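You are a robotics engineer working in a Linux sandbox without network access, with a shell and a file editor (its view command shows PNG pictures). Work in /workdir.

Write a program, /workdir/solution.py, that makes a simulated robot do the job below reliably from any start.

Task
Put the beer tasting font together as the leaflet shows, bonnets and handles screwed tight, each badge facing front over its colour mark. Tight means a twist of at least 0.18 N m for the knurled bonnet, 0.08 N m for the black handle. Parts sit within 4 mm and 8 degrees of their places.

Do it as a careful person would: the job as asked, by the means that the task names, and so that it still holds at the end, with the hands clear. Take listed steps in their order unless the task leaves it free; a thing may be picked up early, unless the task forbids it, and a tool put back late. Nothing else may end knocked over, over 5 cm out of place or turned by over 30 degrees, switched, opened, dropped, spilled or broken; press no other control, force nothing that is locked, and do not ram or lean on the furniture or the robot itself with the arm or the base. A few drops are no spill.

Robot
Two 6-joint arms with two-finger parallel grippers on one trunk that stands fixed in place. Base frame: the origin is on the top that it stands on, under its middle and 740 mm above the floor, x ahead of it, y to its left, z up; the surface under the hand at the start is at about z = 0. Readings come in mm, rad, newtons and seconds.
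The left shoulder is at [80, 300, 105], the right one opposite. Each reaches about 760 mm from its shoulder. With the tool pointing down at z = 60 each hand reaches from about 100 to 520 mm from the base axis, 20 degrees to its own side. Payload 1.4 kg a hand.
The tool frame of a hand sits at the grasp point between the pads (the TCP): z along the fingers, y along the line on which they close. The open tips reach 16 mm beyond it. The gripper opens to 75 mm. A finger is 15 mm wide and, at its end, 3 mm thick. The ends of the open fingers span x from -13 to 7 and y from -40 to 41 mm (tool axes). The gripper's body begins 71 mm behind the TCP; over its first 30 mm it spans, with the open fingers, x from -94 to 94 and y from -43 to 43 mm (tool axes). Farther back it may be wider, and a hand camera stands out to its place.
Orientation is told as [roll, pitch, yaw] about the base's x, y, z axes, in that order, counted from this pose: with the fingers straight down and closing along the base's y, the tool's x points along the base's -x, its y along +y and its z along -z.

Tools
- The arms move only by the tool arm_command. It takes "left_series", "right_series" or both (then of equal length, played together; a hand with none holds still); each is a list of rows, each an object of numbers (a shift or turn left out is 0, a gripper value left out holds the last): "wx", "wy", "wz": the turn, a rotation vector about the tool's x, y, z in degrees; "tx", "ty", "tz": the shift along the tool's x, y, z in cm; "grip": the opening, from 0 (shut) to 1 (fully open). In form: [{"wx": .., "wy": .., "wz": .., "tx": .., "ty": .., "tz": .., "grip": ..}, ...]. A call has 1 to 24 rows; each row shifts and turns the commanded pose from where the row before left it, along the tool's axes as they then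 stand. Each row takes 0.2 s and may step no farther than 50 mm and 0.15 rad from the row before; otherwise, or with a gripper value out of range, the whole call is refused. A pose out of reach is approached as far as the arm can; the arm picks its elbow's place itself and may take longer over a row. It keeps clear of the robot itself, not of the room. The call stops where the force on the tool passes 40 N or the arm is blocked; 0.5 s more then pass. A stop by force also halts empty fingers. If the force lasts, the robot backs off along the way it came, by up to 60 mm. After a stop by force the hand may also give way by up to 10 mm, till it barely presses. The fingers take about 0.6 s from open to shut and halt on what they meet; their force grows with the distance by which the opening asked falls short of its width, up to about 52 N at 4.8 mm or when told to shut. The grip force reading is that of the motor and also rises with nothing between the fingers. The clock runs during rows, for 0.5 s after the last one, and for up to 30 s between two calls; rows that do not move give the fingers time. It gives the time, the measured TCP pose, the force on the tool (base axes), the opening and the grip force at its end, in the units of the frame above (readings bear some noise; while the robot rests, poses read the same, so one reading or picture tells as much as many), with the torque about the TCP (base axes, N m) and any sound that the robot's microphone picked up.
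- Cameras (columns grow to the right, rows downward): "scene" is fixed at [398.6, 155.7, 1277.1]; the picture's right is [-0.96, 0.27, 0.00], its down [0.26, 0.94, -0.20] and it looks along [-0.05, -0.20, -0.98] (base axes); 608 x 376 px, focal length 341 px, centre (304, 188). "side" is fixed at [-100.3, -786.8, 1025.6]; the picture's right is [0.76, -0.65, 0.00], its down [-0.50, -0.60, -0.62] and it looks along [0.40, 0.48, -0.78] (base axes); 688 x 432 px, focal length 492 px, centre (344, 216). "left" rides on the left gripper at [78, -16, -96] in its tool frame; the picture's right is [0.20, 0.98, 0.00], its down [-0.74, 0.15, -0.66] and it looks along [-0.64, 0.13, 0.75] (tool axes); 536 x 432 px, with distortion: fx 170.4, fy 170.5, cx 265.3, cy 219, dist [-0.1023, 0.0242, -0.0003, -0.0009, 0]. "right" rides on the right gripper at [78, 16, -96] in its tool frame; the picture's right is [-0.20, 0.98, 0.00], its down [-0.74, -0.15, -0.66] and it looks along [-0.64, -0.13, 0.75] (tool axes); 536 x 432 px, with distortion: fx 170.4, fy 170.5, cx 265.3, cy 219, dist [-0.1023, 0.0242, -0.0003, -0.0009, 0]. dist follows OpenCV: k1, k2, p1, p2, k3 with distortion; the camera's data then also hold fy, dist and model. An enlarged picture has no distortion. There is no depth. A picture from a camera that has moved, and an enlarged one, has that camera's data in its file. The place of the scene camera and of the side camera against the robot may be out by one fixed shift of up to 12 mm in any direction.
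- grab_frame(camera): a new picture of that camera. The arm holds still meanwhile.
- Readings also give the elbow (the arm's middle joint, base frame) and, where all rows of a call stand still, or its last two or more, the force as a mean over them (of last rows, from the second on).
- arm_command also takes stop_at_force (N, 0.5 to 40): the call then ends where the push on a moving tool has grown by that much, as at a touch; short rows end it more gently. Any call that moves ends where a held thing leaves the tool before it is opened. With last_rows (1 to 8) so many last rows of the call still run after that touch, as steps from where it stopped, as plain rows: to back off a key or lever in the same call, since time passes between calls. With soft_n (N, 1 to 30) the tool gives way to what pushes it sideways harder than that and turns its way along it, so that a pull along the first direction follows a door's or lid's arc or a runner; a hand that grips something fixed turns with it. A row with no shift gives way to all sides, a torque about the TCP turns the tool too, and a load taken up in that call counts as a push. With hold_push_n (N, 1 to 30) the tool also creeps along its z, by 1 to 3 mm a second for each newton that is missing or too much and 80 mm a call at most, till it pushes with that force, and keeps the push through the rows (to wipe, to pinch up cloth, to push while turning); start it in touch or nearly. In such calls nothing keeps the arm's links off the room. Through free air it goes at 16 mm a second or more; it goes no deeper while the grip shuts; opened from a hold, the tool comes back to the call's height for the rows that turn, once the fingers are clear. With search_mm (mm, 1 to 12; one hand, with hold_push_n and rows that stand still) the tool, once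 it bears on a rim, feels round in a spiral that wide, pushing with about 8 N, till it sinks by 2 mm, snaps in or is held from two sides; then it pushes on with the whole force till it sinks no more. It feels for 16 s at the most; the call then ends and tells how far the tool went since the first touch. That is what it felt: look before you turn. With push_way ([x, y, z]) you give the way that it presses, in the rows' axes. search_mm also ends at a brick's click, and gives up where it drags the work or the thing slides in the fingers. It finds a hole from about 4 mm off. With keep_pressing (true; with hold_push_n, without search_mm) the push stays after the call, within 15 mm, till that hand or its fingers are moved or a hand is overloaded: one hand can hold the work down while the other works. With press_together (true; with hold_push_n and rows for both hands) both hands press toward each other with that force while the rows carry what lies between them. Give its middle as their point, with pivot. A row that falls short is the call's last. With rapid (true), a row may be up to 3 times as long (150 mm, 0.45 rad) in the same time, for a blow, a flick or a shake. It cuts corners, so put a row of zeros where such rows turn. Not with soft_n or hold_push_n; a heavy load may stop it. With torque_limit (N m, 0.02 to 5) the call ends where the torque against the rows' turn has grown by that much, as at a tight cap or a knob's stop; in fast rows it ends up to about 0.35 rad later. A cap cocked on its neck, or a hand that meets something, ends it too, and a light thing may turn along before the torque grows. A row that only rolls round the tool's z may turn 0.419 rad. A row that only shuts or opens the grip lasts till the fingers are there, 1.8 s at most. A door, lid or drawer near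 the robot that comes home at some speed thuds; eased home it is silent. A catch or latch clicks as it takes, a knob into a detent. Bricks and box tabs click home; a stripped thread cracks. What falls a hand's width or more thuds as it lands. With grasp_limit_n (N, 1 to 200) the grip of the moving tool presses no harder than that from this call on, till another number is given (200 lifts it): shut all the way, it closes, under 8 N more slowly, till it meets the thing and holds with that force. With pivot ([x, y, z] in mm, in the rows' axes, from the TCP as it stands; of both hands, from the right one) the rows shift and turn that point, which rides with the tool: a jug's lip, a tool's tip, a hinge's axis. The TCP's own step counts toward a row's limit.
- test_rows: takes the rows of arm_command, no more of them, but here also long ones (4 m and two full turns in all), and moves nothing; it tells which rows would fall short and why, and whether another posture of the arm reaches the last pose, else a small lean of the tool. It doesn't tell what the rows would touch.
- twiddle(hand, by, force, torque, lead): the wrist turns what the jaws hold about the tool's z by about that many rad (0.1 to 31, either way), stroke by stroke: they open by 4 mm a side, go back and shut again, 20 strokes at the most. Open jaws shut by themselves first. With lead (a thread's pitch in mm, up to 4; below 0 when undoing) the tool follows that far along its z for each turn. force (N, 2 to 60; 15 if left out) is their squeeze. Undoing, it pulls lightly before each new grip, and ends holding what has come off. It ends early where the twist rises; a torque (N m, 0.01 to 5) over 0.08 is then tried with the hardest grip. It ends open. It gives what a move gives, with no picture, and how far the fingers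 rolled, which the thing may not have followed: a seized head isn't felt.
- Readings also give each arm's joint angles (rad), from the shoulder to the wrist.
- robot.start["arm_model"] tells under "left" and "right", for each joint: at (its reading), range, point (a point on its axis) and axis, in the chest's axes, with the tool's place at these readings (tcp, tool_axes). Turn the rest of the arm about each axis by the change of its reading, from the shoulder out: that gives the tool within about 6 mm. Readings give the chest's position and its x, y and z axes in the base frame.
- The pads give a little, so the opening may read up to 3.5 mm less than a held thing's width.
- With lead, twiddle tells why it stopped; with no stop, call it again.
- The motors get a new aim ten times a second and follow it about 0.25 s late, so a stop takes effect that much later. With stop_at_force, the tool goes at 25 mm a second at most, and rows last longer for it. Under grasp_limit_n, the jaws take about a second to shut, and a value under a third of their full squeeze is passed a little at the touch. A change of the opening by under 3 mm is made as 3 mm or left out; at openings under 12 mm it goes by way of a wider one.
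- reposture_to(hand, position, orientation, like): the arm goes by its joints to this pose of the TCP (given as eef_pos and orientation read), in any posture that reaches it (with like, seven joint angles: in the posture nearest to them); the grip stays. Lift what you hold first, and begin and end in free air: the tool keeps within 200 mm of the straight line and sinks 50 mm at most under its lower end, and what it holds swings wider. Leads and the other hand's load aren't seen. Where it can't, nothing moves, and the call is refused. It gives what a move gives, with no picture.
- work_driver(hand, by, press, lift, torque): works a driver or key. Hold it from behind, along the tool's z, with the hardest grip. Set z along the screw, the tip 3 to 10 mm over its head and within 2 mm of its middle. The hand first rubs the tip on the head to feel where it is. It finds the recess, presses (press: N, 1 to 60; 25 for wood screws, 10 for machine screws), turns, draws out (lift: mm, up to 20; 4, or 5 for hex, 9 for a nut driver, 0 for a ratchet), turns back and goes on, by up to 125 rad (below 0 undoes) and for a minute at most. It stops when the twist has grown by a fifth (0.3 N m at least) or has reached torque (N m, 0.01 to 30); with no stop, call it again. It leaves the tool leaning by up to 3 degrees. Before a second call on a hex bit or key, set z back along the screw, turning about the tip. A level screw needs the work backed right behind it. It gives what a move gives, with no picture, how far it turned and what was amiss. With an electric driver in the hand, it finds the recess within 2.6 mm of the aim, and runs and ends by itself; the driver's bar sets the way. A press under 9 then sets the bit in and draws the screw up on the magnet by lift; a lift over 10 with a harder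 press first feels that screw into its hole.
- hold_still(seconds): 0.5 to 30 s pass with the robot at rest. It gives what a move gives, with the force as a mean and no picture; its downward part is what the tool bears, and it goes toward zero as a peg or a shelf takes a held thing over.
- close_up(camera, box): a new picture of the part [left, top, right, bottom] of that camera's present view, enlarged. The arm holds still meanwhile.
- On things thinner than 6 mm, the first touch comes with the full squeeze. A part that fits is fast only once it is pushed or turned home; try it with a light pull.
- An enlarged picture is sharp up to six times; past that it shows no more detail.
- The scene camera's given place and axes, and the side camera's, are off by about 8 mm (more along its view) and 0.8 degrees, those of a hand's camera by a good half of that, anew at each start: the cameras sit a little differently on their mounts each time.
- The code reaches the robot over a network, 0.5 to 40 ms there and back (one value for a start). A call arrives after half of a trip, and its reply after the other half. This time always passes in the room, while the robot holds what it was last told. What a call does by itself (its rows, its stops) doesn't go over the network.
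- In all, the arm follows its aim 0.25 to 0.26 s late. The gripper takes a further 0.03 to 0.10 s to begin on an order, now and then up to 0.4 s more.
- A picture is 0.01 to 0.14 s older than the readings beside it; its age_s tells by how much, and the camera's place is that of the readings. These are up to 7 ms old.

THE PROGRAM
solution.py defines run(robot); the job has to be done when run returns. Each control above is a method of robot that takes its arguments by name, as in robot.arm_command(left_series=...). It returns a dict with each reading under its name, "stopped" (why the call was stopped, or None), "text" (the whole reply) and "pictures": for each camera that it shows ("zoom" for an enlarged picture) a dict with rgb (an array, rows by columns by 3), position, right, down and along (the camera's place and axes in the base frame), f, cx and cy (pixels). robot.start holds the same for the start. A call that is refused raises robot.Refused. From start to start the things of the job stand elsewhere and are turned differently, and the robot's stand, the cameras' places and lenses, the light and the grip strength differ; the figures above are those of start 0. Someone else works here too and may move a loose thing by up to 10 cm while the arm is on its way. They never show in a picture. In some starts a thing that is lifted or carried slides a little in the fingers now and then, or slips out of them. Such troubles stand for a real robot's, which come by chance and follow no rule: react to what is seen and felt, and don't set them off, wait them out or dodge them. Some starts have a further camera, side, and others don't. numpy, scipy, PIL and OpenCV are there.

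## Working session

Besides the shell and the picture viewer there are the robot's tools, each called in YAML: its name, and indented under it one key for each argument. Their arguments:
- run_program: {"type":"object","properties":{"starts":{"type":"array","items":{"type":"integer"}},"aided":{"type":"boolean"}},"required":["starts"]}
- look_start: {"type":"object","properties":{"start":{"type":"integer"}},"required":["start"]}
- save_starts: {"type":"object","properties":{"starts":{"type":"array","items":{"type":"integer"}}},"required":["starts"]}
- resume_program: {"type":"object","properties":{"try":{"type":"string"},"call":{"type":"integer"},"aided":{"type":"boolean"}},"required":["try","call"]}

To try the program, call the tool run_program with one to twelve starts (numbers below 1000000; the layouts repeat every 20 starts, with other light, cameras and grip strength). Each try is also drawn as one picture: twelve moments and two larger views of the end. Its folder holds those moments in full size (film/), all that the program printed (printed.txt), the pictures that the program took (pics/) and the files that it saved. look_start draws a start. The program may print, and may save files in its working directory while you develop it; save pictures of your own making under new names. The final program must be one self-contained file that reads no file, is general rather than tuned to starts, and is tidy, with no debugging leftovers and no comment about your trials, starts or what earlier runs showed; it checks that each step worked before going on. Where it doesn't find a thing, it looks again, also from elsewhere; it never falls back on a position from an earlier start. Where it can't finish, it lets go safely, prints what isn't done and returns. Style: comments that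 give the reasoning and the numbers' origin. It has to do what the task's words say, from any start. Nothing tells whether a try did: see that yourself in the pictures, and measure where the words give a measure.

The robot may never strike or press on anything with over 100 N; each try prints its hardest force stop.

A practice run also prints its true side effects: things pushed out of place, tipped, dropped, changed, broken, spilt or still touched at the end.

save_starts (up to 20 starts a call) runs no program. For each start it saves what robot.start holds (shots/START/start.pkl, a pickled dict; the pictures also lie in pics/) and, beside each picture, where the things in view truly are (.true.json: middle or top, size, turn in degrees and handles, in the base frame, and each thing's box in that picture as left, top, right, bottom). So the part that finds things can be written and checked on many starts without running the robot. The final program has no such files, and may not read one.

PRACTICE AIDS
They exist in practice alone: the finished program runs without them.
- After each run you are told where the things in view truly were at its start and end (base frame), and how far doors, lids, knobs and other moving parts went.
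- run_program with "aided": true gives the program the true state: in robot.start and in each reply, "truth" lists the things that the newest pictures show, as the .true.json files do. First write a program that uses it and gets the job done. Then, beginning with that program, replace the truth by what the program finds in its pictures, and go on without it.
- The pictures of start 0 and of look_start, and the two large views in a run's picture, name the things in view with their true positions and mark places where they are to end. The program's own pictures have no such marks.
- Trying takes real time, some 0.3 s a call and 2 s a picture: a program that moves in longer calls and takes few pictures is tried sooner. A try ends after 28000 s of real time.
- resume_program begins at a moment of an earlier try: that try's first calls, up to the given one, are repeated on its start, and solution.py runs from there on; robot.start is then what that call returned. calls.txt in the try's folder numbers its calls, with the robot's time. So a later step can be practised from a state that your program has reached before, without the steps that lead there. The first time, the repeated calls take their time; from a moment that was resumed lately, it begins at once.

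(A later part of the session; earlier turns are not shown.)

```bash
cd /workdir; sed -n 178,305p src/b_vision.py; cat src/d_hand.py
```

```text
        self.reach, self.z, self.ys = reach, z, np.arange(0, count * pitch, .5) - count * pitch / 2
        self.wave = np.hanning(len(self.ys)) * np.exp(2j * math.pi * self.ys / pitch) * 4 / len(self.ys)

    def measures(self, picture, T, blockers):
        xs, eye = self.reach + np.arange(-32, 32, .5), picture.C[:3, 3]
        for end in (-1, 1):
            points = apply(T, np.stack(np.broadcast_arrays(end * xs, self.ys[:, None], self.z), -1))
            local, sights = apply(inv(picture.C), points), (points[::22, 22:-22:6] - eye).reshape(-1, 3)
            if not picture.shows(local).all() or np.any([t.hides(eye, sights) for t in blockers], 0).mean() > .15:
                continue
            rgb = cv2.remap(picture.blurred(.7), picture.pixels(local).astype(np.float32), None, cv2.INTER_LINEAR)
            grey = np.log(rgb.mean(2) + 30)
            # Stripes over 10 mm, against none over the next 10. A true end gives 0.15 to 0.7.
            steps = np.convolve(np.abs(self.wave @ (grey - grey.mean(0))), np.repeat((-1.5, 1), 20) / 20, 'valid')
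            if steps.max() > .13:
                point = np.array([end * self.reach, 0, self.z])
                sight = point - apply(inv(T), eye)
                rate = X - Z * sight[0] / sight[2]
                yield end * (xs[steps.argmax() + 20] - self.reach), np.r_[rate, np.cross(point, rate)]


def circle(plane, r, gap):
    t = samples(2 * math.pi * r, gap) * 2 * math.pi
    cos, sin = np.cos(t), np.sin(t)
    return np.column_stack([cos, sin]) @ plane, np.column_stack([-sin, cos]) @ plane


def upright(x, y, z0, z1, r0, r1=None, **how):
    return Rod((x, y, z0), (x, y, z1), r0, r1, **how)


def turned(profile, **how):
    """A rounded convex shape about z, from (height, radius) pairs, flat on top."""
    slopes = [(b[1] - a[1]) / (b[0] - a[0]) for a, b in zip(profile, profile[1:])]
    return [upright(0, 0, a[0], b[0], a[1], b[1], ends=(NO_END, end), **how)
            for a, b, end in zip(profile, profile[1:], slopes[1:] + [-99.])]


class Thing:
    """Solids with a pose T, all within radius of the point middle (in the thing's axes).
    doubt is the covariance of the twist by which T may be wrong."""

    kind = board = None

    def __init__(self, name, solids, middle, radius, T=None):
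        self.name, self.solids, self.middle, self.radius, self.T = name, solids, middle, radius, T
        self.doubt = np.zeros((6, 6))

    def centre(self):
        return apply(self.T, self.middle)

    def distance(self, points):
        local = apply(inv(self.T), points)
        return np.min([solid.distance(local) for solid in self.solids], 0)

    def hides(self, eye, sights):
        hidden = np.zeros(len(sights), bool)
        near = np.flatnonzero(Ball(self.centre(), self.radius).hides(eye, sights))
        if len(near):
            eye, sights = apply(inv(self.T), eye), sights[near] @ self.T[:3, :3]
            hidden[near] = np.any([s.hides(eye, sights) for s in self.solids], 0)
        return hidden


# ======================================================================== edge fitting

class Picture:
    """A picture with its lens and the pose C of its camera (x right, y down, z ahead)."""

    def __init__(self, data, C=None):
        self.rgb, self.f, self.dist = data['rgb'], data['f'], data.get('dist')
        self.scale = np.array([data['f'], data.get('fy') or data['f']])
        # The given centre counts from the picture's corner, arrays from the first pixel's middle.
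        self.centre = np.array([data['cx'], data['cy']]) - .5
        self.size = np.array(self.rgb.shape[1::-1])
        axes = np.column_stack([data['right'], data['down'], data['along']])
        self.C = pose(rotation(rotvec(axes)), data['position']) if C is None else C

    def pixels(self, points):
        """Pixels of points that are given in the camera's axes."""
        xy = points[..., :2] / np.maximum(points[..., 2:], 1e-3)
        if self.dist is not None:
            k1, k2, p1, p2, k3 = self.dist
            r2 = np.minimum((xy ** 2).sum(-1, keepdims=True), 6.)
            xy = xy * (1 + r2 * (k1 + r2 * (k2 + r2 * k3)) + 2 * xy @ [[p2], [p1]]) + r2 * [p2, p1]
        return self.centre + self.scale * xy

    def shows(self, points, border=3):
        uv = self.pixels(points)
        return (((uv > border) & (uv < self.size - 1 - border)).all(-1)
                & (np.hypot(points[..., 0], points[..., 1]) < 2.4 * points[..., 2]))

    def blurred(self, sigma):
        return cv2.GaussianBlur(self.rgb.astype(np.float32), (0, 0), sigma)

    def gradients(self, sigma):
        """Colour gradients relative to the brightness, so that the light does not matter."""
        image = self.blurred(sigma)
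        gain = sigma / (image.mean(2, keepdims=True) + 30)
        return np.stack([np.gradient(image, axis=k) * gain for k in (1, 0)], 2)


FINE_REACH = 4.     # mrad: half a millimetre at the fingers, about how true the models are
# Columns of a table of edge points.
POINT, TANGENT, OUTWARD, LOOK, WEIGHT, SOLID = slice(0, 3), slice(3, 6), slice(6, 9), slice(9, 12), 12, 13


def seen_edges(picture, solids, T, blockers=(), spacing=5):
    """Edge points, spacing pixels apart, that solids at the pose T show in the picture."""
    to_camera = inv(picture.C) @ T
    eye, tables = inv(to_camera)[:3, 3], [np.zeros((0, 14))]

    def gap(point):
        return spacing * math.dist(point, eye) / picture.f

    for k, solid in enumerate(solids):
        for points, tangent, outward, faces in solid.edges(eye, gap) if solid.weight else ():
            e = np.zeros((len(points), 14))
            e[:, POINT], e[:, TANGENT], e[:, OUTWARD], e[:, WEIGHT], e[:, SOLID] = points, tangent, outward, faces, k
            e[e[:, WEIGHT] == 1, LOOK] = solid.look
            e[:, WEIGHT] = solid.weight * np.array([0, 1, .5])[e[:, WEIGHT].astype(int)]
            tables.append(e)
    e = np.concatenate(tables)
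    e = e[(e[:, WEIGHT] > 0) & picture.shows(apply(to_camera, e[:, POINT]))]
    # Sight lines stop 0.6 mm short, or a face that merely ends at an edge would hide it.
    sights = e[:, POINT] - eye - .6 * unit(e[:, POINT] - eye)
    hidden = np.zeros(len(e), bool)


# ======================================================================== the hand's shape
# Tool axes; y counts from a pad's face. Measured in pictures of the gripper: each finger is a
# triangle with a straight edge on the camera's side and a long wing on the other.

FINGER = np.array([[7, 0, 16], [-6, 0, 16], [7, 3.4, 16], [-6, 3.4, 16], [14, 0, -66],
                   [13, 26, -52], [13, 26, -70], [-50, 0, -38], [-50, 12, -38], [-50, 20, -70], [-50, 0, -70]])
WING = np.array([[x, y, z] for x, z in ((-50, -38), (-50, -70), (-90, -63), (-90, -70)) for y in (0, 14)])
PAD_CORNER = np.array([7., 0., 16.])
FULL_WIDTH = 75.


def hand_solids(width, margin):
    fingers = [Hull((part + [0, width / 2, 0]) * [1, s, 1], margin) for part in (FINGER, WING) for s in (-1, 1)]
    return fingers + [Box((-94, -46, -64), (14, 46, -110), weight=0), upright(-44, 0, -200, -110, 38, weight=0)]


def finger_edges(width, eye):
    """The fingers' outlines as the hand's camera, at eye, sees them against the table."""
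    lines = []
    for s in (-1, 1):
        def line(a, b, outward, weight=1.):
            a, b = ((np.array(p) + [0, width / 2, 0]) * [1, s, 1] for p in (a, b))
            lines.append(Line(a, b, np.array(outward) * [1, s, 1], DARK, weight))

        beside = s * eye[1] - width / 2
        line((9.7, 8.1, -18.5), (11.6, 19.45, -48), Y)
        for y in (.6, 1.1):
            line((7, y, 16), (7, y + .3, 16), Z, 2.)
        if beside < -5:
            line((7.1, 3.5, 13.5), (9.4, 6.85, -13.5), Y)
            if width > 10:
                line((-6.2, -.3, 14), (-50.5, 2.2, -38), -Y)
        elif beside > 5 and width > 10:
            line((7, -.75, 14), (15.3, 2.4, -48), -Y)
    return lines


@functools.lru_cache(maxsize=64)
def hand_balls(width, eye):
    """Points with radii that cover the hand and its camera, for keeping clear of things."""
    balls = []
    for z in (16, 8, 0, -10, -20, -30, -40, -50, -60, -68):
        wing, edge = np.interp(-z, [-16, 38, 52, 63], [-6, -50, -64, -90]), np.interp(-z, [-16, 68], [7, 14])
        thick = np.interp(-z, [-16, 16, 52], [3.4, 7.5, 26])
        for x in np.linspace(wing, edge, int((edge - wing) / 11) + 2):
            outside = min(thick, np.interp(x, [-90, -50, 13], [14, 20, 26]))
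            balls += [(x, s * (width / 2 + y), z, 0) for s in (-1, 1) for y in (0, outside)]
    # The wings' tips meet things some millimetres sooner than they seem to.
    balls += [(-87, s * (width / 2 + 7), -61, 9) for s in (-1, 1)]
    balls += [(x, y, -84, 13) for x in np.linspace(-80, 0, 6) for y in (-31, -10, 10, 31)]
    balls += [(-88, y, -67, 8) for y in (-24, -12, 0, 12, 24)]
    balls += [(-44, 0, z, r) for z, r in ((-112, 34), (-140, 36), (-166, 42))]
    # The camera is a cube of 20 mm behind its lens, on a thin bar.
    cube = np.add(eye, [11, 0, -13])
    balls += [(*eye, 4), (*cube, 22)] + [(*(cube + t * ([-13, 0, -122] - cube)), 12) for t in (.28, .48, .7)]
    return np.array(balls)


def find_mount(pictures, widths, nominal):
    """The camera's pose in the tool's axes, from pictures of the fingers at several openings.
    It is within 13 mm and about half a degree of the nominal one."""
    for picture in pictures:
        picture.C = nominal.copy()
    views = [(p, finger_edges(w, nominal[:3, 3])) for p, w in zip(pictures, widths)]
    fit = search(views, np.eye(4), spread([5.5] * 3, [.003] * 3))
    return inv(fit.T) @ nominal, fit.score


# ======================================================================== the arm's errors

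class Doubts:
    """The covariance of a Kalman filter over the errors of both arms and both boards."""

    SLOTS = {'left': slice(0, 30), 'right': slice(30, 60), 'parts board': slice(60, 66), 'handle board': slice(66, 72)}

    def __init__(self):
        self.cov = np.zeros((72, 72))

    def renew(self, name, cov, keep=0.):
        """Of name's errors the share keep stays, and new ones with this covariance are added."""
        shares = np.ones(72)
        shares[self.SLOTS[name]] = keep
        self.cov = self.cov * np.outer(shares, shares)
        self.cov[self.SLOTS[name], self.SLOTS[name]] += cov

    def learn(self, rate, prior, fit):
        """A fit found the twist rate @ errors + others, of covariance prior. Returns the errors."""
        gain = self.cov @ rate.T @ np.linalg.inv(prior)
        self.cov -= gain @ (prior - fit.cov) @ gain.T
        return {name: gain[slot] @ fit.x for name, slot in self.SLOTS.items()}


class Posture:
    """Where the tool truly is at given joint readings, learnt from sightings of known things.

    x holds the joints' zero errors, the base's and the tool's offsets, the joints' give under
    gravity, and a rest that holds only near the last sighting. Together they reach 20 mm and
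    6 degrees; what is left after a few sightings is about a millimetre."""

    ZERO, BASE, TOOL, GIVE, NEAR = slice(0, 6), slice(6, 12), slice(12, 18), slice(18, 24), slice(24, 30)
    NEAR_SIGMA = (.0015, .0015, .0015, .0025, .0025, .0025)
    DOUBT = spread((.015, .015, .02, .04, .04, .05), (15, 15, 8, .02, .02, .015),
                   [1.2] * 3, [.008] * 3, (0, .001, .0015, .005, .005, 0), NEAR_SIGMA)
    BASE_PIVOT = shift(400, 0, 0)

    def __init__(self, hand, doubts):
        self.hand, self.doubts, self.last = hand, doubts, np.zeros(6)
        self.x = np.zeros(30)
        self.x[self.GIVE] = 0, .001, .001, .002, 0, 0
        doubts.renew(hand, self.DOUBT)

    def nearness(self, q):
        return math.exp(-((q - self.last) ** 2).sum() / .5)

    def bent(self, q):
        load = gravity_torques(*chain(self.hand, q))
        return q + self.x[self.ZERO] + load * self.x[self.GIVE] + self.nearness(q) * self.x[self.NEAR]

    def base(self):
        return self.BASE_PIVOT @ twist(self.x[self.BASE]) @ inv(self.BASE_PIVOT)

    def tool(self, q):
        return self.base() @ chain(self.hand, self.bent(q))[2] @ twist(self.x[self.TOOL])

    def joints(self, T):
        """The readings at which the tool truly is at T."""
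        q = want = solve_joints(self.hand, inv(self.base()) @ T @ inv(twist(self.x[self.TOOL])))
        for _ in range(2):
            q = q + want - self.bent(q)
        return q

    def move_to(self, q):
        """Prepares for a sighting at q. Returns the tool's world twist per unit of each error."""
        if not np.array_equal(q, self.last):
            keep = np.ones(30)
            keep[self.NEAR] = self.nearness(q)
            self.x, self.last = self.x * keep, q
            self.doubts.renew(self.hand, spread([0] * 24, self.NEAR_SIGMA) * (1.05 - keep[-1] ** 2), keep)
        points, axes, T = chain(self.hand, self.bent(q))
        J = adjoint(self.base()) @ np.hstack([np.cross(points, axes), axes]).T
        return np.hstack([J, adjoint(self.BASE_PIVOT), adjoint(self.tool(q)), J * gravity_torques(points, axes, T), J])
```

```bash
cd /workdir; cat src/e_arm.py
```

```text
# ======================================================================== the arms

class Arm:
    """One arm with its camera. Poses given to it and by it are true poses in the world, which
    is the base frame as it is tied to the font."""

    def __init__(self, bench, hand):
        self.bench, self.hand, self.posture = bench, hand, Posture(hand, bench.doubts)
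        self.command = self.reading()
        self.lens = Picture(bench.robot.start['pictures'][hand])
        self.mount = inv(self.reading()) @ self.lens.C
        self.held, self.grip, self.held_width = None, None, 0.
        self.drift, self.bumps = np.zeros(6), []

    # -------------------------------------------------------------------- readings
    def value(self, name):
        return self.bench.readings[f'{self.hand}_{name}']

    def reading(self):
        R = Rotation.from_euler('xyz', self.value('orientation')).as_matrix()
        return pose(R, self.value('eef_pos')) @ FINGERS_DOWN

    def joints(self):
        return solve_joints(self.hand, self.reading())

    def tool(self):
        return self.posture.tool(self.joints())

    def width(self):
        return max(self.value('gripper_width'), 0.)

    def body(self, margin=2.):
        """The hand, and the arm's links, as things that hide others or are in their way."""
        points = apply(self.posture.base(), chain(self.hand, self.joints())[0])
        points[0, 2] = 0
        links = [Rod(a, b, 42 + margin, weight=0) for a, b in zip(points[:4], points[1:5])]
        links += [Ball(p, 52 + margin, weight=0) for p in points[1:5]]
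        eye = self.mount[:3, 3]
        camera = [Ball(eye + [14, 0, -17], 21, weight=0), Rod(eye + [7, 0, -15], (-13, 0, -122), 8, weight=0)]
        return [Thing('hand', hand_solids(self.width(), margin) + camera, (0, 0, -90), 150, self.tool()),
                Thing('arm', links, points[2], 480, np.eye(4))]

    # -------------------------------------------------------------------- moving
    def send(self, rows, **options):
        """Returns whether all rows ran. Otherwise the command goes on from where the tool is."""
        robot, done = self.bench.robot, True
        for k in range(0, len(rows), 24):
            try:
                self.bench.readings = robot.arm_command(**{self.hand + '_series': rows[k:k + 24]}, **options)
                done = not self.bench.readings['stopped']
            except robot.Refused as why:
                LOG('REFUSED', why)
                done = False
            if not done:
                break
        distance, angle = apart(self.command, self.reading())
        done = done and distance < 25 and angle < .2
        if not done:
            self.command = self.reading()
        if self.held:
            self.held.T = self.tool() @ self.grip
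            if not self.feels(self.held_width):
                part, self.held = self.held, None
                raise Lost(f'the {part.name} slipped out of the fingers')
        return done

    def feels(self, width):
        """Whether the shut fingers hold something that wide; the pads give by up to 3.5 mm."""
        return max(width - 4, width / 3) < self.width() < width + 3

    def follow(self, commands, step=45., opening=None, **options):
        """Straight from command to command. If the hand bumps into something, it eases off and
        the place is shunned from then on. In free moves and in the presses that are meant, the
        readings stay under 19 N and 0.8 N m."""
        before = [self.command, *commands][-2]
        done = self.send(self.rows(commands, step, opening), **options)
        halted = any(word in (self.bench.readings.get('stopped') or '') for word in ('force on the tool', 'blocked'))
        if halted or np.linalg.norm(self.value('force')) > 24 or np.linalg.norm(self.value('wrist_torque')) > 1.2:
            self.bumps.append(self.tool())
            if done:
                self.send(self.rows([before], 10))
            raise Lost(f'the {self.hand} hand has bumped into something')
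        return done

    def rows(self, commands, step, opening=None):
        """Rows of at most step mm and step / 330 rad that lead through the commands."""
        rows = []
        for goal in commands:
            distance, angle = apart(self.command, goal)
            count = max(1, math.ceil(max(distance, angle * 330) / step))
            for left in range(count, 0, -1):
                ahead = between(self.command, goal, 1 / left)
                x = untwist(inv(self.command) @ ahead) * ([.1] * 3 + [1 / DEG] * 3)
                rows.append(dict(zip(('tx', 'ty', 'tz', 'wx', 'wy', 'wz'), x.tolist())))
                self.command = ahead
        if opening is not None:
            rows[0]['grip'] = min(opening / FULL_WIDTH, 1.)
        return rows

    def command_for(self, T):
        return chain(self.hand, self.posture.joints(T))[2]

    def glide(self, *poses, **options):
        return self.follow([self.command_for(T) for T in poses], **options)

    def nudge(self, *poses, learn=.6, step=8., pressing=(0, 0, 0), **options):
        """A short, exact move. The soft joints rest up to 15 mm off their aim, and wander by about
        one, so a share of each miss is learnt and allowed for in the next move; but not a miss
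        along the line on which the hand is pressing."""
        goals = [self.command_for(T) for T in poses]
        done = self.follow([goal @ twist(self.drift) for goal in goals], step, **options)
        miss, line = untwist(inv(self.reading()) @ goals[-1]), np.r_[pressing @ self.tool()[:3, :3], 0, 0, 0]
        most = np.repeat((14, .03), 3)
        self.drift = (self.drift + learn * (miss - miss @ line * line)).clip(-most, most)
        return done

    def miss(self, T, point=PAD_CORNER):
        """By how much a point of the tool misses the place that it has at T."""
        return apply(self.tool(), point) - apply(T, point)

    def settle(self, T, within=.5, point=PAD_CORNER, tries=8):
        """Nudges till the point is so near its place sideways; height is half as critical."""
        for _ in range(tries):
            if np.linalg.norm(self.miss(T, point) * [1, 1, .5]) < within:
                break
            self.nudge(T)

    def open(self, width):
        self.held = None
        self.send([{'grip': min(width / FULL_WIDTH, 1.)}])

    def close(self, force):
        self.send([{'grip': 0.}, {}, {}], grasp_limit_n=force)

    # -------------------------------------------------------------------- planning
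    def gaps(self, joints, width, things, load=None):
        """Gaps (mm) by obstacle, by set of joint readings and by point of the hand. The obstacles
        are the table, the arm itself and the things; load is a held part. Also returns each
        point's distance from the fingertips."""
        balls = hand_balls(width, tuple(self.mount[:3, 3]))
        levers = np.hypot(*(balls[:, :3] - PAD_CORNER)[:, ::2].T)
        kept = np.r_[balls[:-5, 3] + 30, 45, 22, 12, 12, 12]
        if load:
            outline = part_outline(load)
            kept = np.r_[kept, outline[:, 3]]
            balls = np.vstack([balls, np.column_stack([apply(self.grip, outline[:, :3]), outline[:, 3]])])
        base, points, own = self.posture.base(), [], []
        for q in joints:
            links, _, T = chain(self.hand, self.posture.bent(q))
            forearm = links[2] + np.outer((.4, .7, 1), links[3] - links[2])
            hand = apply(T @ twist(self.posture.x[Posture.TOOL]), balls[:, :3])
            points.append(apply(base, np.vstack([hand, forearm])))
            # The robot keeps the camera's lens 45 mm, and the hand 30 mm, off its own foot and upper link.
            rods = [Rod(links[0] * [1, 1, 0], links[0] + 40 * Z, 47), Rod(links[1], links[2], 42)]
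            own.append(min((rod.distance(hand) - kept).min() for rod in rods))
        levers = np.r_[levers, np.zeros(len(balls) - len(levers)), [200] * 3]
        radii, points = np.tile(np.r_[balls[:, 3], [55] * 3], len(joints)), np.concatenate(points)
        gaps = np.full((len(things) + 2, len(points)), 99.)
        gaps[0], gaps[1] = points[:, 2] - radii, np.repeat(own, len(levers))
        for row, thing in zip(gaps[2:], things):
            near = np.flatnonzero(np.linalg.norm(points - thing.centre(), axis=1) - radii < thing.radius + 35)
            if len(near):
                row[near] = thing.distance(points[near]) - radii[near]
        return gaps.reshape(len(gaps), len(joints), -1), levers

    def ease(self, poses, width, *ignore, slack=0.):
        """How well the arm can take these poses for fine work: from 0 (barely) to 1, or below 0.
        The fingertips are placed to half a millimetre, the far parts of the hand to a centimetre.
        By slack, the hand may come closer to things than that."""
        joints = []
        for T in poses:
            joints.append(self.posture.joints(T))
            if joint_room(joints[-1]) < .04:
                return -1.
        gaps, levers = self.gaps(joints, width, [t for t in self.bench.obstacles() if t not in ignore])
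        room = (min(map(joint_room, joints)) - .04) / .2
        ease = min(slack + min(room, (gaps / (.5 + np.minimum(.1 * levers, 12))).min() - .4), 1.)
        bumps = sum(any(np.less(apart(T, bump), (25, .3)).all() for T in poses) for bump in self.bumps)
        return min(ease, ease * .05 ** bumps)

    def in_the_way(self):
        return [t for t in self.bench.obstacles() if t is not self.held] + self.bench.other(self).body(margin=35)

    def clearances(self, joints, width, things):
        """Room (mm) for travelling, by set of joint readings and by obstacle, beyond a margin
        that grows from the fingertips to 8 mm. Unknown loose parts are up to 76 mm high, so the
        table counts as 60 mm higher; the rest is in the room that a route keeps."""
        gaps, levers = self.gaps(joints, width, things, self.held)
        gaps[0] -= 60
        return (gaps - np.minimum(.15 * levers, 8)).min(2).T

    def detour(self, start, goal, boldness, random):
        """A random pose beside the straight way: drawn in rather than raised, for a
        part that slips out should not fall far, nor onto the font."""
        shares = random.uniform(-.15, 1.15, 3)[[0, 1, 1, 1, 2, 2]]
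        T = chain(self.hand, start + (goal - start) * shares + random.normal(0, .1 + .4 * boldness, 6) * [1, 0, 0, 1, 1, 1])[2]
        top = max(chain(self.hand, q)[2][2, 3] for q in (start, goal))
        T[:3, 3] += (arm_base(self.hand) - T[:3, 3]) * random.uniform(-.1, .6)
        T[2, 3] = random.uniform(100, top + 60 + 300 * boldness)
        return T

    def route(self, goal, width, spare):
        """Joint readings to pass on the way to goal with so many mm to spare, or None. If the
        straight way is not free, random branches grow from both ends till two meet, and the
        detour is then cut and pulled short."""
        start, random, things = self.joints(), np.random.default_rng(0), self.in_the_way()
        ends = self.clearances([start, goal], width, things)
        # The way may come as near to a thing as its ends do, but only near those ends.
        slack, most = np.full(ends.shape[1], 1.), np.full(ends.shape[1], spare)
        slack[0], most[1] = 8, 2

        def free(a, b):
            way = joint_steps(a, b, 20)[::-1]
            from_ends = np.abs(way[:, None] - [start, goal]).max(2, keepdims=True)
            needed = np.minimum((ends - slack + 2.5 * abs(spare) * from_ends).min(1), most)
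            return all((self.clearances(way[k::5], width, things) > needed[k::5]).all() for k in range(min(5, len(way))))

        def nearest(branches, q):
            return min(branches, key=lambda branch: np.linalg.norm((branch[-1] - q) * JOINT_LEVERS))

        trees, way = ([[start]], [[goal]]), [start, goal] if free(start, goal) else None
        for attempt in range(1000):
            if way:
                break
            side, aim = attempt % 2, self.detour(start, goal, min(attempt / 600, 1), random)
            if len(trees[side]) < attempt / 20:
                # This end is hemmed in, so the way out is felt for by short steps to all sides.
                tip = trees[side][random.integers(len(trees[side]))][-1]
                aim = shift(*random.normal(0, 50, 3)) @ chain(self.hand, tip)[2]
            aim = solve_joints(self.hand, aim).clip(*(JOINT_RANGE + [.08, -.08]).T)
            branch = nearest(trees[side], aim)
            via = branch[-1] + (aim - branch[-1]) * random.choice((.15, .4, 1))
            if free(branch[-1], via):
                trees[side].append(branch + [via])
                other = nearest(trees[1 - side], via)
                if free(via, other[-1]):
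                    way = (branch + [via] + other[::-1])[::1 - 2 * side]
        if not way:
            return None
        stops = [0]
        while stops[-1] < len(way) - 1:
            stops.append(next(k for k in range(len(way) - 1, 0, -1) if k == stops[-1] + 1 or free(way[stops[-1]], way[k])))
        way = [way[k] for k in stops]
        for share, k in itertools.product((.6, .4, .25), range(1, len(way) - 1)):
            via = way[k] + share * ((way[k - 1] + way[k + 1]) / 2 - way[k])
            if free(way[k - 1], via) and free(via, way[k + 1]):
                way[k] = via
        return way[1:]

    def travel(self, T, opening=None):
        """To T along a free way. In joint space no point of the way is out of reach. The arm
        trails its aim by a row or so, and would cut corners without a pause at each."""
        goal, self.drift = self.posture.joints(T), np.zeros(6)
        for _ in range(3):
            routes = (self.route(goal, max(self.width(), opening or 0), spare) for spare in (20, 10, 4, 0, -3))
            stops = next(filter(None, routes), None)
            if stops is None:
                raise Failed(f'there is no free way for the {self.hand} arm')
            way = np.vstack([[a, *joint_steps(a, b, 40)] for a, b in zip([self.joints()] + stops, stops)])
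            if self.follow([chain(self.hand, q)[2] for q in way[1:]], step=49, opening=opening):
                return
        raise Failed(f'the {self.hand} arm is stopped on its way')

    # -------------------------------------------------------------------- seeing
    def pictures(self, *regions, wide=True):
        """The wide picture, and an enlarged one of each region (centre, radius)."""
        C, robot = self.tool() @ self.mount, self.bench.robot
        self.lens.C = C
        shots = [robot.grab_frame(camera=self.hand)['pictures'][self.hand]] if wide else []
        shots += [robot.close_up(camera=self.hand, box=zoom_box(self.lens, *region))['pictures']['zoom'] for region in regions]
        return [Picture(shot, C) for shot in shots]

    def in_view(self, part, T, tool):
        """The share of a part at T that no other thing hides from the camera."""
        eye = apply(tool, self.mount[:3, 3])
        sights = apply(T, part_outline(part)[:, :3]) - eye
        others = [thing for thing in self.bench.things if thing.kind and math.dist(thing.T[:2, 3], T[:2, 3]) > 10 and thing is not part]
        return 1 - np.mean(np.any([thing.hides(eye, sights) for thing in others], 0))

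    def expect(self, thing):
        """How the twist by which this hand misjudges a thing goes with the errors of arms and
        boards, and that twist's covariance."""
        rate, board = np.zeros((6, 72)), thing.board or thing
        if thing is not self.held:
            rate[:, Doubts.SLOTS[self.hand]] = -adjoint(inv(thing.T)) @ self.posture.move_to(self.joints())
        if board.name in Doubts.SLOTS:
            rate[:, Doubts.SLOTS[board.name]] = adjoint(inv(thing.T) @ board.T)
        return rate, rate @ self.bench.doubts.cov @ rate.T + thing.doubt + spread([.2] * 3, [.001] * 3)

    def match(self, thing, pictures, **effort):
        """Fits a thing in this hand's pictures."""
        prior, C = self.expect(thing)[1], self.tool() @ self.mount
        for picture in pictures:
            picture.C = C
        return search([(p, thing.solids) for p in pictures], thing.T, prior, self.bench.blockers(thing), **effort)

    def second_look(self, thing, pictures, fit):
        """Tries whether a big thing's fit is a false one. Returns the one to go by."""
        bench = self.bench
        if thing is bench.font:
            # Its true fits score 0.6 or more; after a false one, the arm's errors are in doubt.
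            kept = bench.doubts.cov
            bench.doubts.renew(self.hand, Posture.DOUBT / 4, keep=1.)
            other = self.match(thing, pictures, budget=15000, keep=6) if fit.score < .6 else fit
            if other.score > .55 and other.merit > 1.2 * fit.merit + 10:
                LOG('second look', round(fit.score, 2))
                return other
            bench.doubts.cov = kept
        elif bench.slide(thing, pictures, fit):
            return self.match(thing, pictures)
        return fit

    def sight(self, thing, pictures, least=.35, wary=False, **effort):
        """Fits a thing. If the share least of its edges is found, the misfit is shared out
        between the thing's pose and the arm's errors. Returns whether it was."""
        fit = self.match(thing, pictures, **effort)
        if thing.radius > 100 and (wary or fit.score < .6 and fit.hits > 40 and not thing.kind):
            fit = self.second_look(thing, pictures, fit)
        (rate, prior), C = self.expect(thing), pictures[0].C
        self.bench.note(self.hand, thing, pictures, fit)
        if min(fit.score, fit.all_round) < least or fit.hits < 20:
            return False
        self.bench.learn(rate, prior, fit)
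        self.bench.correct(thing, prior, fit)
        C = thing.T @ inv(fit.T) @ C
        for picture in pictures:
            picture.C = C
        if self.held:
            self.held.T = self.tool() @ self.grip
        return True


def joint_steps(a, b, step):
    """Joint readings from a (left out) to b that move the tool by about step mm each."""
    turn_rate = np.abs([b[0] - a[0], (b - a)[1:4].sum(), b[4] - a[4], b[5] - a[5]])
    count = max(np.linalg.norm((b - a) * JOINT_LEVERS), 320 * np.linalg.norm(turn_rate)) / step
    return np.linspace(a, b, math.ceil(count + 1e-9) + 1)[1:]


@functools.lru_cache(maxsize=None)
def part_outline(part):
    """Points with radii that cover a part."""
    if part.kind in ('tray', 'grid'):
        return np.array([(x, y, z, 0) for x in np.linspace(-135, 135, 19) for y in (-28, 0, 28) for z in (0, part.height)])
    if part.kind == 'badge':
        return np.array([(0, 25 * math.sin(a), 47 + 25 * math.cos(a), 4) for a in np.arange(12) * 30 * DEG] + [(0, 0, 8, 8)])
    r = {'pin': 7, 'washer': 10.5, 'bonnet': 15.6, 'handle': 13}[part.kind]
    return np.array([(r * math.cos(a), r * math.sin(a), z, 0) for a in np.arange(8) * 45 * DEG
                     for z in np.linspace(0, part.height, part.height // 15 + 2)])


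def zoom_box(lens, centre, radius):
    """The part of a camera's view that holds a ball; enlarging gains nothing beyond six times."""
    point = apply(inv(lens.C), centre)
    uv = lens.pixels(point + radius * np.vstack([across(unit(point)), -np.array(across(unit(point)))]))
    half = lens.size * np.clip((np.ptp(uv, axis=0) / lens.size).max(), 1 / 6, 1) / 2
    middle = np.clip(lens.pixels(point), half, lens.size - half)
    return [int(v) for v in np.r_[middle - half, middle + half].round()]
```

```bash
cd /workdir; cat src/f_bench.py src/g_find.py
```

```text
# ======================================================================== the bench

class Bench:
    """What is known of the work place."""

    def __init__(self, robot):
        self.robot, self.readings = robot, robot.start
        self.things, self.font, self.earlier, self.doubts = [], None, {}, Doubts()
        self.marks, self.fitted = (), {}
        self.boards = [parts_board_model(), handle_board_model()]
        self.parts = [part_model('tray'), part_model('grid')]
        for board in self.boards:
            for (kind, y, z), x in itertools.product(STORED[board.name], (-75, 0, 75)):
                self.parts.append(part_model(kind))
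                self.parts[-1].board, self.parts[-1].T, self.parts[-1].doubt = board, shift(x, y, z), STORED_DOUBT
        self.cameras = {name: Picture(data) for name, data in robot.start['pictures'].items() if name not in SIDE}
        self.arms = {hand: Arm(self, hand) for hand in SIDE}
        # The scene camera's pole stands on the base frame's origin.
        self.pole = Thing('pole', [upright(0, 0, 0, 900, 60)], (0, 0, 300), 400, np.eye(4))
        # The font stands about in the middle of the table, 840 mm from the wall on its left.
        self.wall = Thing('wall', [Box((-900, 760, 0), (900, 900, 900))], (0, 0, 0), 1500, shift(y=-190))

    def other(self, arm):
        return self.arms['left' if arm.hand == 'right' else 'right']

    def all(self, kind):
        return [part for part in self.parts if part.kind == kind]

    def obstacles(self):
        foot = [Box((-55, -105, 0), (45, 105, 22)), upright(0, 0, 0, 105, 42)]
        feet = [Thing('foot', foot, (0, 0, 50), 130, arm.posture.base() @ shift(*arm_base(hand)[:2])) for hand, arm in self.arms.items()]
        return self.things + [self.pole, self.wall] + feet

    def blockers(self, thing):
        return [t for t in self.things if t is not thing] + [t for arm in self.arms.values() for t in arm.body()]

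    def put(self, thing, T, doubt=None):
        """Corrects a thing's pose, and with a board that of the parts on it."""
        riders = [part for part in self.parts if part.board is thing]
        for part in riders:
            part.T = T @ inv(thing.T) @ part.T
        thing.T = T
        if doubt is not None and thing in self.boards:
            self.doubts.renew(thing.name, doubt)
        elif doubt is not None:
            thing.doubt = doubt
        if thing not in self.things:
            self.things += [thing] + riders
        for arm in self.arms.values():
            if arm.held is thing:
                arm.grip = inv(arm.tool()) @ T

    def slide(self, thing, pictures, fit):
        """Shifts a board, the tray or the grid lengthwise if that fits clearly better. A board's
        slots repeat, so that a part of it fits by up to 0.73 where it is not."""
        by = slid([(p, thing.solids) for p in pictures], fit, self.blockers(thing), .75 if thing in self.boards else .5)
        if by:
            LOG('slid', thing.name, round(by), round(fit.score, 2))
            self.put(thing, thing.T @ shift(by + fit.x[0]), FOUND_DOUBT if thing in self.boards else thing.doubt + spread(4, [0] * 5))
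        return by

    def learn(self, rate, prior, fit):
        errors = self.doubts.learn(rate, prior, fit)
        for hand, arm in self.arms.items():
            arm.posture.x += errors[hand]
        for board in self.boards:
            if board in self.things:
                self.put(board, board.T @ twist(errors[board.name]))

    def correct(self, thing, prior, fit):
        """Gives the thing that share of a fit's twist which its own doubt has in the prior."""
        gain = thing.doubt @ np.linalg.inv(prior)
        thing.doubt = thing.doubt - gain @ (prior - fit.cov) @ gain.T
        self.put(thing, thing.T @ twist(gain @ fit.x))

    def forget(self, part):
        if part in self.things:
            self.things.remove(part)

    def clear_for(self, arm=None):
        """One arm works at a time; the other waits behind the robot."""
        for other in sorted(self.arms.values(), key=lambda other: other is arm):
            *_, beside, behind, parked = park_poses(other.hand)
            away = apart(other.tool(), parked)[0] < 60
            if other is arm and away:
                other.glide(behind, beside)
            elif other is not arm and not away:
                other.travel(beside)
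                other.glide(behind, parked)

    def enlarged(self, camera, centre, radius):
        lens = self.cameras[camera]
        return Picture(self.robot.close_up(camera=camera, box=zoom_box(lens, centre, radius))['pictures']['zoom'], lens.C)

    def overview(self):
        """From each fixed camera, the wide picture and three enlarged ones that cover the table."""
        self.clear_for()
        return {name: [Picture(self.robot.grab_frame(camera=name)['pictures'][name], lens.C)]
                + [self.enlarged(name, (370, y, 30), 290) for y in (300, -130, -540)] for name, lens in self.cameras.items()}

    def note(self, *what):
        pass


def park_poses(hand):
    """The way aside, drawn in to pass the wall. At its end, behind the robot, not even the
    elbow hides the table from the fixed cameras or is in the other arm's way."""
    ways = [(heading, 190, 285, 35) for heading in (25, 50, 75, 100, 130)] + [(140, 240, 170, 0)]
    return [flat(*arm_base(hand)[:2], heading * DEG * SIDE[hand]) @ pointing((out, 0, z), 0, tilt * DEG)
            for heading, out, z, tilt in ways]


def viewpoint(arm, point, distance, tilt, turned_by=0.):
    """A free tool pose from which the camera sees a point past the fingers: as near as may be
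    to the given distance, tilt, and heading off the arm's own direction. None if there is none."""
    radial = math.atan2(*(point - arm_base(arm.hand))[1::-1])
    options = itertools.product(np.arange(0, 71, 10) * DEG, np.arange(-80, 81, 20) * DEG, (1, 1.25, 1.5, 1.9))
    for t, heading, farther in sorted(options, key=lambda o: 1.5 * abs(o[0] - tilt) + abs(o[1] - turned_by) + 2 * o[2]):
        T = pointing((0, 0, 0), radial + heading, t)
        T[:3, 3] = point - T[:3, :3] @ (arm.mount[:3, 3] + distance * farther * unit([-.2, 0, 1]))
        q = arm.posture.joints(T)
        if joint_room(q) > .15 and np.delete(arm.clearances([q], FULL_WIDTH, arm.in_the_way()), 1).min() > 20 and arm.ease([T], FULL_WIDTH) > .3:
            return T
    return None


def calibrate(arm):
    """Finds the hand camera's true place from the fingers, which it sees against the bare table
    between the arms."""
    s = SIDE[arm.hand]
    arm.travel(pointing((150, 100 * s, 130), -75 * DEG * s))
    pictures, widths = [], []
    for width in (75, 45, 19, 0):
        arm.open(width)
        pictures += arm.pictures((apply(arm.tool(), (0, 0, -15)), 52), wide=False)
        widths.append(arm.width())
    arm.mount, score = find_mount(pictures, widths, arm.mount)
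    return score


# ======================================================================== finding things

class TopView:
    """Pictures from one camera laid onto the level plane at height z, in cells of CELL mm.
    Colours are relative to the table's, which fills most of the area that the arms reach."""

    CELL, CORNER, SIZE = 2.5, np.array([40., -900.]), (272, 624)

    def __init__(self, pictures, z, blockers):
        self.cells = self.CORNER + self.CELL * np.indices(self.SIZE).transpose(1, 2, 0)
        points, eye = np.dstack([self.cells, np.full(self.SIZE, z)]), pictures[0].C[:3, 3]
        self.rgb, self.seen = np.zeros(points.shape, np.float32), np.zeros(self.SIZE, bool)
        for picture in pictures:
            local = apply(inv(picture.C), points)
            shown = picture.shows(local)
            image = picture.blurred(.7)
            layer = cv2.remap(image, picture.pixels(local).astype(np.float32), None, cv2.INTER_LINEAR)
            both = shown & self.seen
            gain = np.median((self.rgb[both] + 1) / (layer[both] + 1), axis=0) if both.any() else 1
            self.rgb[shown], self.seen = (layer * gain)[shown], self.seen | shown
        sights = (points[::2, ::2] - eye).reshape(-1, 3)
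        hidden = np.any([thing.hides(eye, sights) for thing in blockers], 0).reshape(-1, self.SIZE[1] // 2)
        self.seen &= cv2.dilate(np.kron(hidden, np.ones((2, 2))), np.ones((3, 3))) == 0
        self.rgb = np.where(self.seen[..., None], self.rgb / np.median(self.rgb[self.seen], axis=0), 1)

    def warmth(self):
        return (self.rgb[..., 0] - self.rgb[..., 2]) / (self.rgb.sum(2) + .5)

    def darkness(self):
        """The tray's glossy floor can be as light as the table, so gaps of its width are filled."""
        dark = -np.log(self.rgb.max(2).clip(.25, 1.1))
        return (dark + cv2.morphologyEx(dark, cv2.MORPH_CLOSE, cv2.getStructuringElement(cv2.MORPH_ELLIPSE, (23, 23)))) / 2

    def stripes(self):
        grey = np.log(self.rgb.mean(2) + .2)
        return np.abs(grey - cv2.GaussianBlur(grey, (0, 0), 1.5))

    def oddness(self, size):
        """How far each colour is from the usual one within size mm."""
        image = np.uint8((np.log(self.rgb + .15) * 60 + 140).clip(0, 255))
        usual = cv2.medianBlur(image, 2 * round(size / self.CELL) + 1)
        return (np.linalg.norm(image - usual.astype(float), axis=2) / 60).clip(max=1.2)

    def change(self, earlier):
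        return np.linalg.norm(np.log((self.rgb + .15) / (earlier.rgb + .15)), axis=2) + ~earlier.seen

    def only_near(self, point, reach):
        self.seen &= np.linalg.norm(self.cells - point[:2], axis=2) < reach

    def only_table(self, font):
        """The table ends some 750 mm to each side of the font, and 210 mm behind it."""
        off = self.cells - font.T[:2, 3]
        self.seen &= (off[..., 0] < 200) & (np.abs(off[..., 1]) < 740)

    def patches(self, feature, length, width, count):
        """Level poses of the rectangles in which the feature most exceeds that all round them."""
        step = min(.3, .35 * width / length, 20 / length)
        yaws = np.linspace(0, math.pi, round(math.pi / step), endpoint=False)
        offsets = lattice(*[(math.hypot(length, width) / 2 + 12, self.CELL)] * 2)
        side, scores = math.isqrt(len(offsets)), []
        layers = np.dstack([feature * self.seen, self.seen]).astype(np.float32)
        for yaw in yaws:
            beyond = (np.abs(offsets @ rotation(yaw * Z)[:2, :2]) - [length / 2, width / 2]).max(1).reshape(side, side)
            inner, outer = (cv2.filter2D(layers, -1, mask / mask.sum(), borderType=cv2.BORDER_CONSTANT)
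                            for mask in (beyond < 0, (beyond > 2) & (beyond < 12)))
            scores.append((inner[..., 0] / (inner[..., 1] + .1) - outer[..., 0] / (outer[..., 1] + .01))
                          * np.sqrt(outer[..., 1].clip(0)))
        best, turned_by, found = np.max(scores, 0), yaws[np.argmax(scores, 0)], []
        for _ in range(count):
            cell = np.unravel_index(best.argmax(), self.SIZE)
            found.append(flat(*(self.CORNER + self.CELL * np.array(cell)), turned_by[cell]))
            cv2.circle(best, (int(cell[1]), int(cell[0])), round(.6 * max(width, length / 2) / self.CELL), -9, -1)
        return found


# What tells a thing from above: a feature, and the height, length and width of its patch.
SIGNS = {'font': (TopView.warmth, 170, 264, 53), 'parts board': (TopView.warmth, 10, 219, 129),
         'handle board': (TopView.warmth, 10, 219, 129), 'tray': (TopView.darkness, 20, 269, 55),
         'grid': (TopView.stripes, 14, 270, 56)}
LEVEL_DOUBT = spread(7, 7, 2, .004, .004, .05)


def most_central(pictures, point):
    return min(pictures[1:] or pictures, key=lambda p: np.abs(p.pixels(apply(inv(p.C), point)) / p.size - .5).max())


def candidates(bench, thing, pictures, count):
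    feature, z, length, width = SIGNS[thing.kind or thing.name]
    view = TopView(pictures, z, bench.blockers(thing))
    if bench.font:
        view.only_table(bench.font)
    return view.patches(feature(view), length, width, count)


def facing_robot(T):
    return T if T[0, 0] > 0 else T @ turn(Z, math.pi)


def find_font(bench, views):
    """The font defines the world; the fixed cameras' poses are corrected to agree with it.
    A camera that does not show the font well is not used."""
    font, fits = font_model(), {}
    for camera, pictures in views.items():
        trials = [facing_robot(T @ turn(Z, math.pi / 2)) for T in candidates(bench, font, pictures, 2)]
        for T in trials + [fit.T for fit in fits.values()]:
            for widened, effort in ((1, {}), (3, dict(budget=15000, keep=6))):
                if camera not in fits or fits[camera].score < .58:
                    fit = search([(most_central(pictures, T[:3, 3]), font.solids)], T,
                                 widened * spread(9, 9, 12, .012, .012, .04), bench.blockers(font), **effort)
                    fits[camera] = max(fit, fits.get(camera, fit), key=lambda fit: fit.merit)
        bench.note(camera, font, [most_central(pictures, fits[camera].T[:3, 3])], fits[camera])
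    best = max(fits.values(), key=lambda fit: fit.merit)
    if best.score < .45:
        raise Failed('the font is not to be seen')
    bench.font, bench.wall.T = font, shift(y=max(best.T[1, 3], bench.wall.T[1, 3]))
    bench.put(font, flat(*best.T[:2, 3], yaw_of(best.T)))
    for camera, fit in fits.items():
        bench.cameras[camera].C[:] = font.T @ inv(fit.T) @ bench.cameras[camera].C
        if fit.score < .45:
            del bench.cameras[camera], views[camera]


def find_leaflets(bench, views):
    """The two cards stand behind the work. They matter only as things not to knock over."""
    fits = [(search([(pictures[0], card.solids) for pictures in views.values()], flat(580, y, yaw),
                    spread(45, 60, 5, .01, .01, .07), bench.blockers(card), keep=1), card)
            for card in map(leaflet_model, (420, 297)) for y in (-550, -350, -100, 150, 350) for yaw in (-.2, 0, .2)]
    while fits:
        fit, card = max(fits, key=lambda pair: pair[0].hits * pair[0].score)
        card.T = flat(*fit.T[:2, 3], yaw_of(fit.T))
        bench.note('scene', card, [*views.values()][0][:1], fit)
        bench.things.append(card)
        fits = [(f, c) for f, c in fits if c is not card and abs(f.T[1, 3] - fit.T[1, 3]) > 340]


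def find(bench, thing, views):
    """Looks for a board, the tray or the grid on the table. Returns whether it was found."""
    # The washers tell the two boards apart.
    fits, washers = [], [Ring((x, 0, 23), Z, 10.45, WHITE, 3.) for x in (-75, 0, 75) if thing.name == 'parts board']
    others = [other for other in bench.things if other is not thing and other.kind not in PATCHES]
    for pictures in views.values():
        for T in candidates(bench, thing, pictures, 4):
            if all(math.dist(T[:2, 3], other.centre()[:2]) > 70 for other in others):
                shown = [(most_central(p, T[:3, 3]), thing.solids + washers) for p in views.values()]
                fits.append((search(shown, facing_robot(T), LEVEL_DOUBT, bench.blockers(thing), keep=2), shown))
    if not fits:
        return False
    fit, shown = max(fits, key=lambda pair: pair[0].hits * pair[0].score ** 2)
    bench.note('scene', thing, [p for p, _ in shown], fit)
    if fit.score < .45:
        return False
    bench.put(thing, flat(*fit.T[:2, 3], yaw_of(fit.T)), FOUND_DOUBT)
    return True


def survey(bench):
    for arm in bench.arms.values():
        start, s = arm.tool()[:3, 3], SIDE[arm.hand]
        # The hands start over the low things; back and outward leads away from the font.
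        arm.glide(pointing(start + [-50, 25 * s, 35], 0, 12 * DEG), *park_poses(arm.hand))
    views = bench.earlier = bench.overview()
    find_font(bench, views)
    find_leaflets(bench, views)
    for thing in bench.boards + bench.all('tray') + bench.all('grid'):
        find(bench, thing, views)
```

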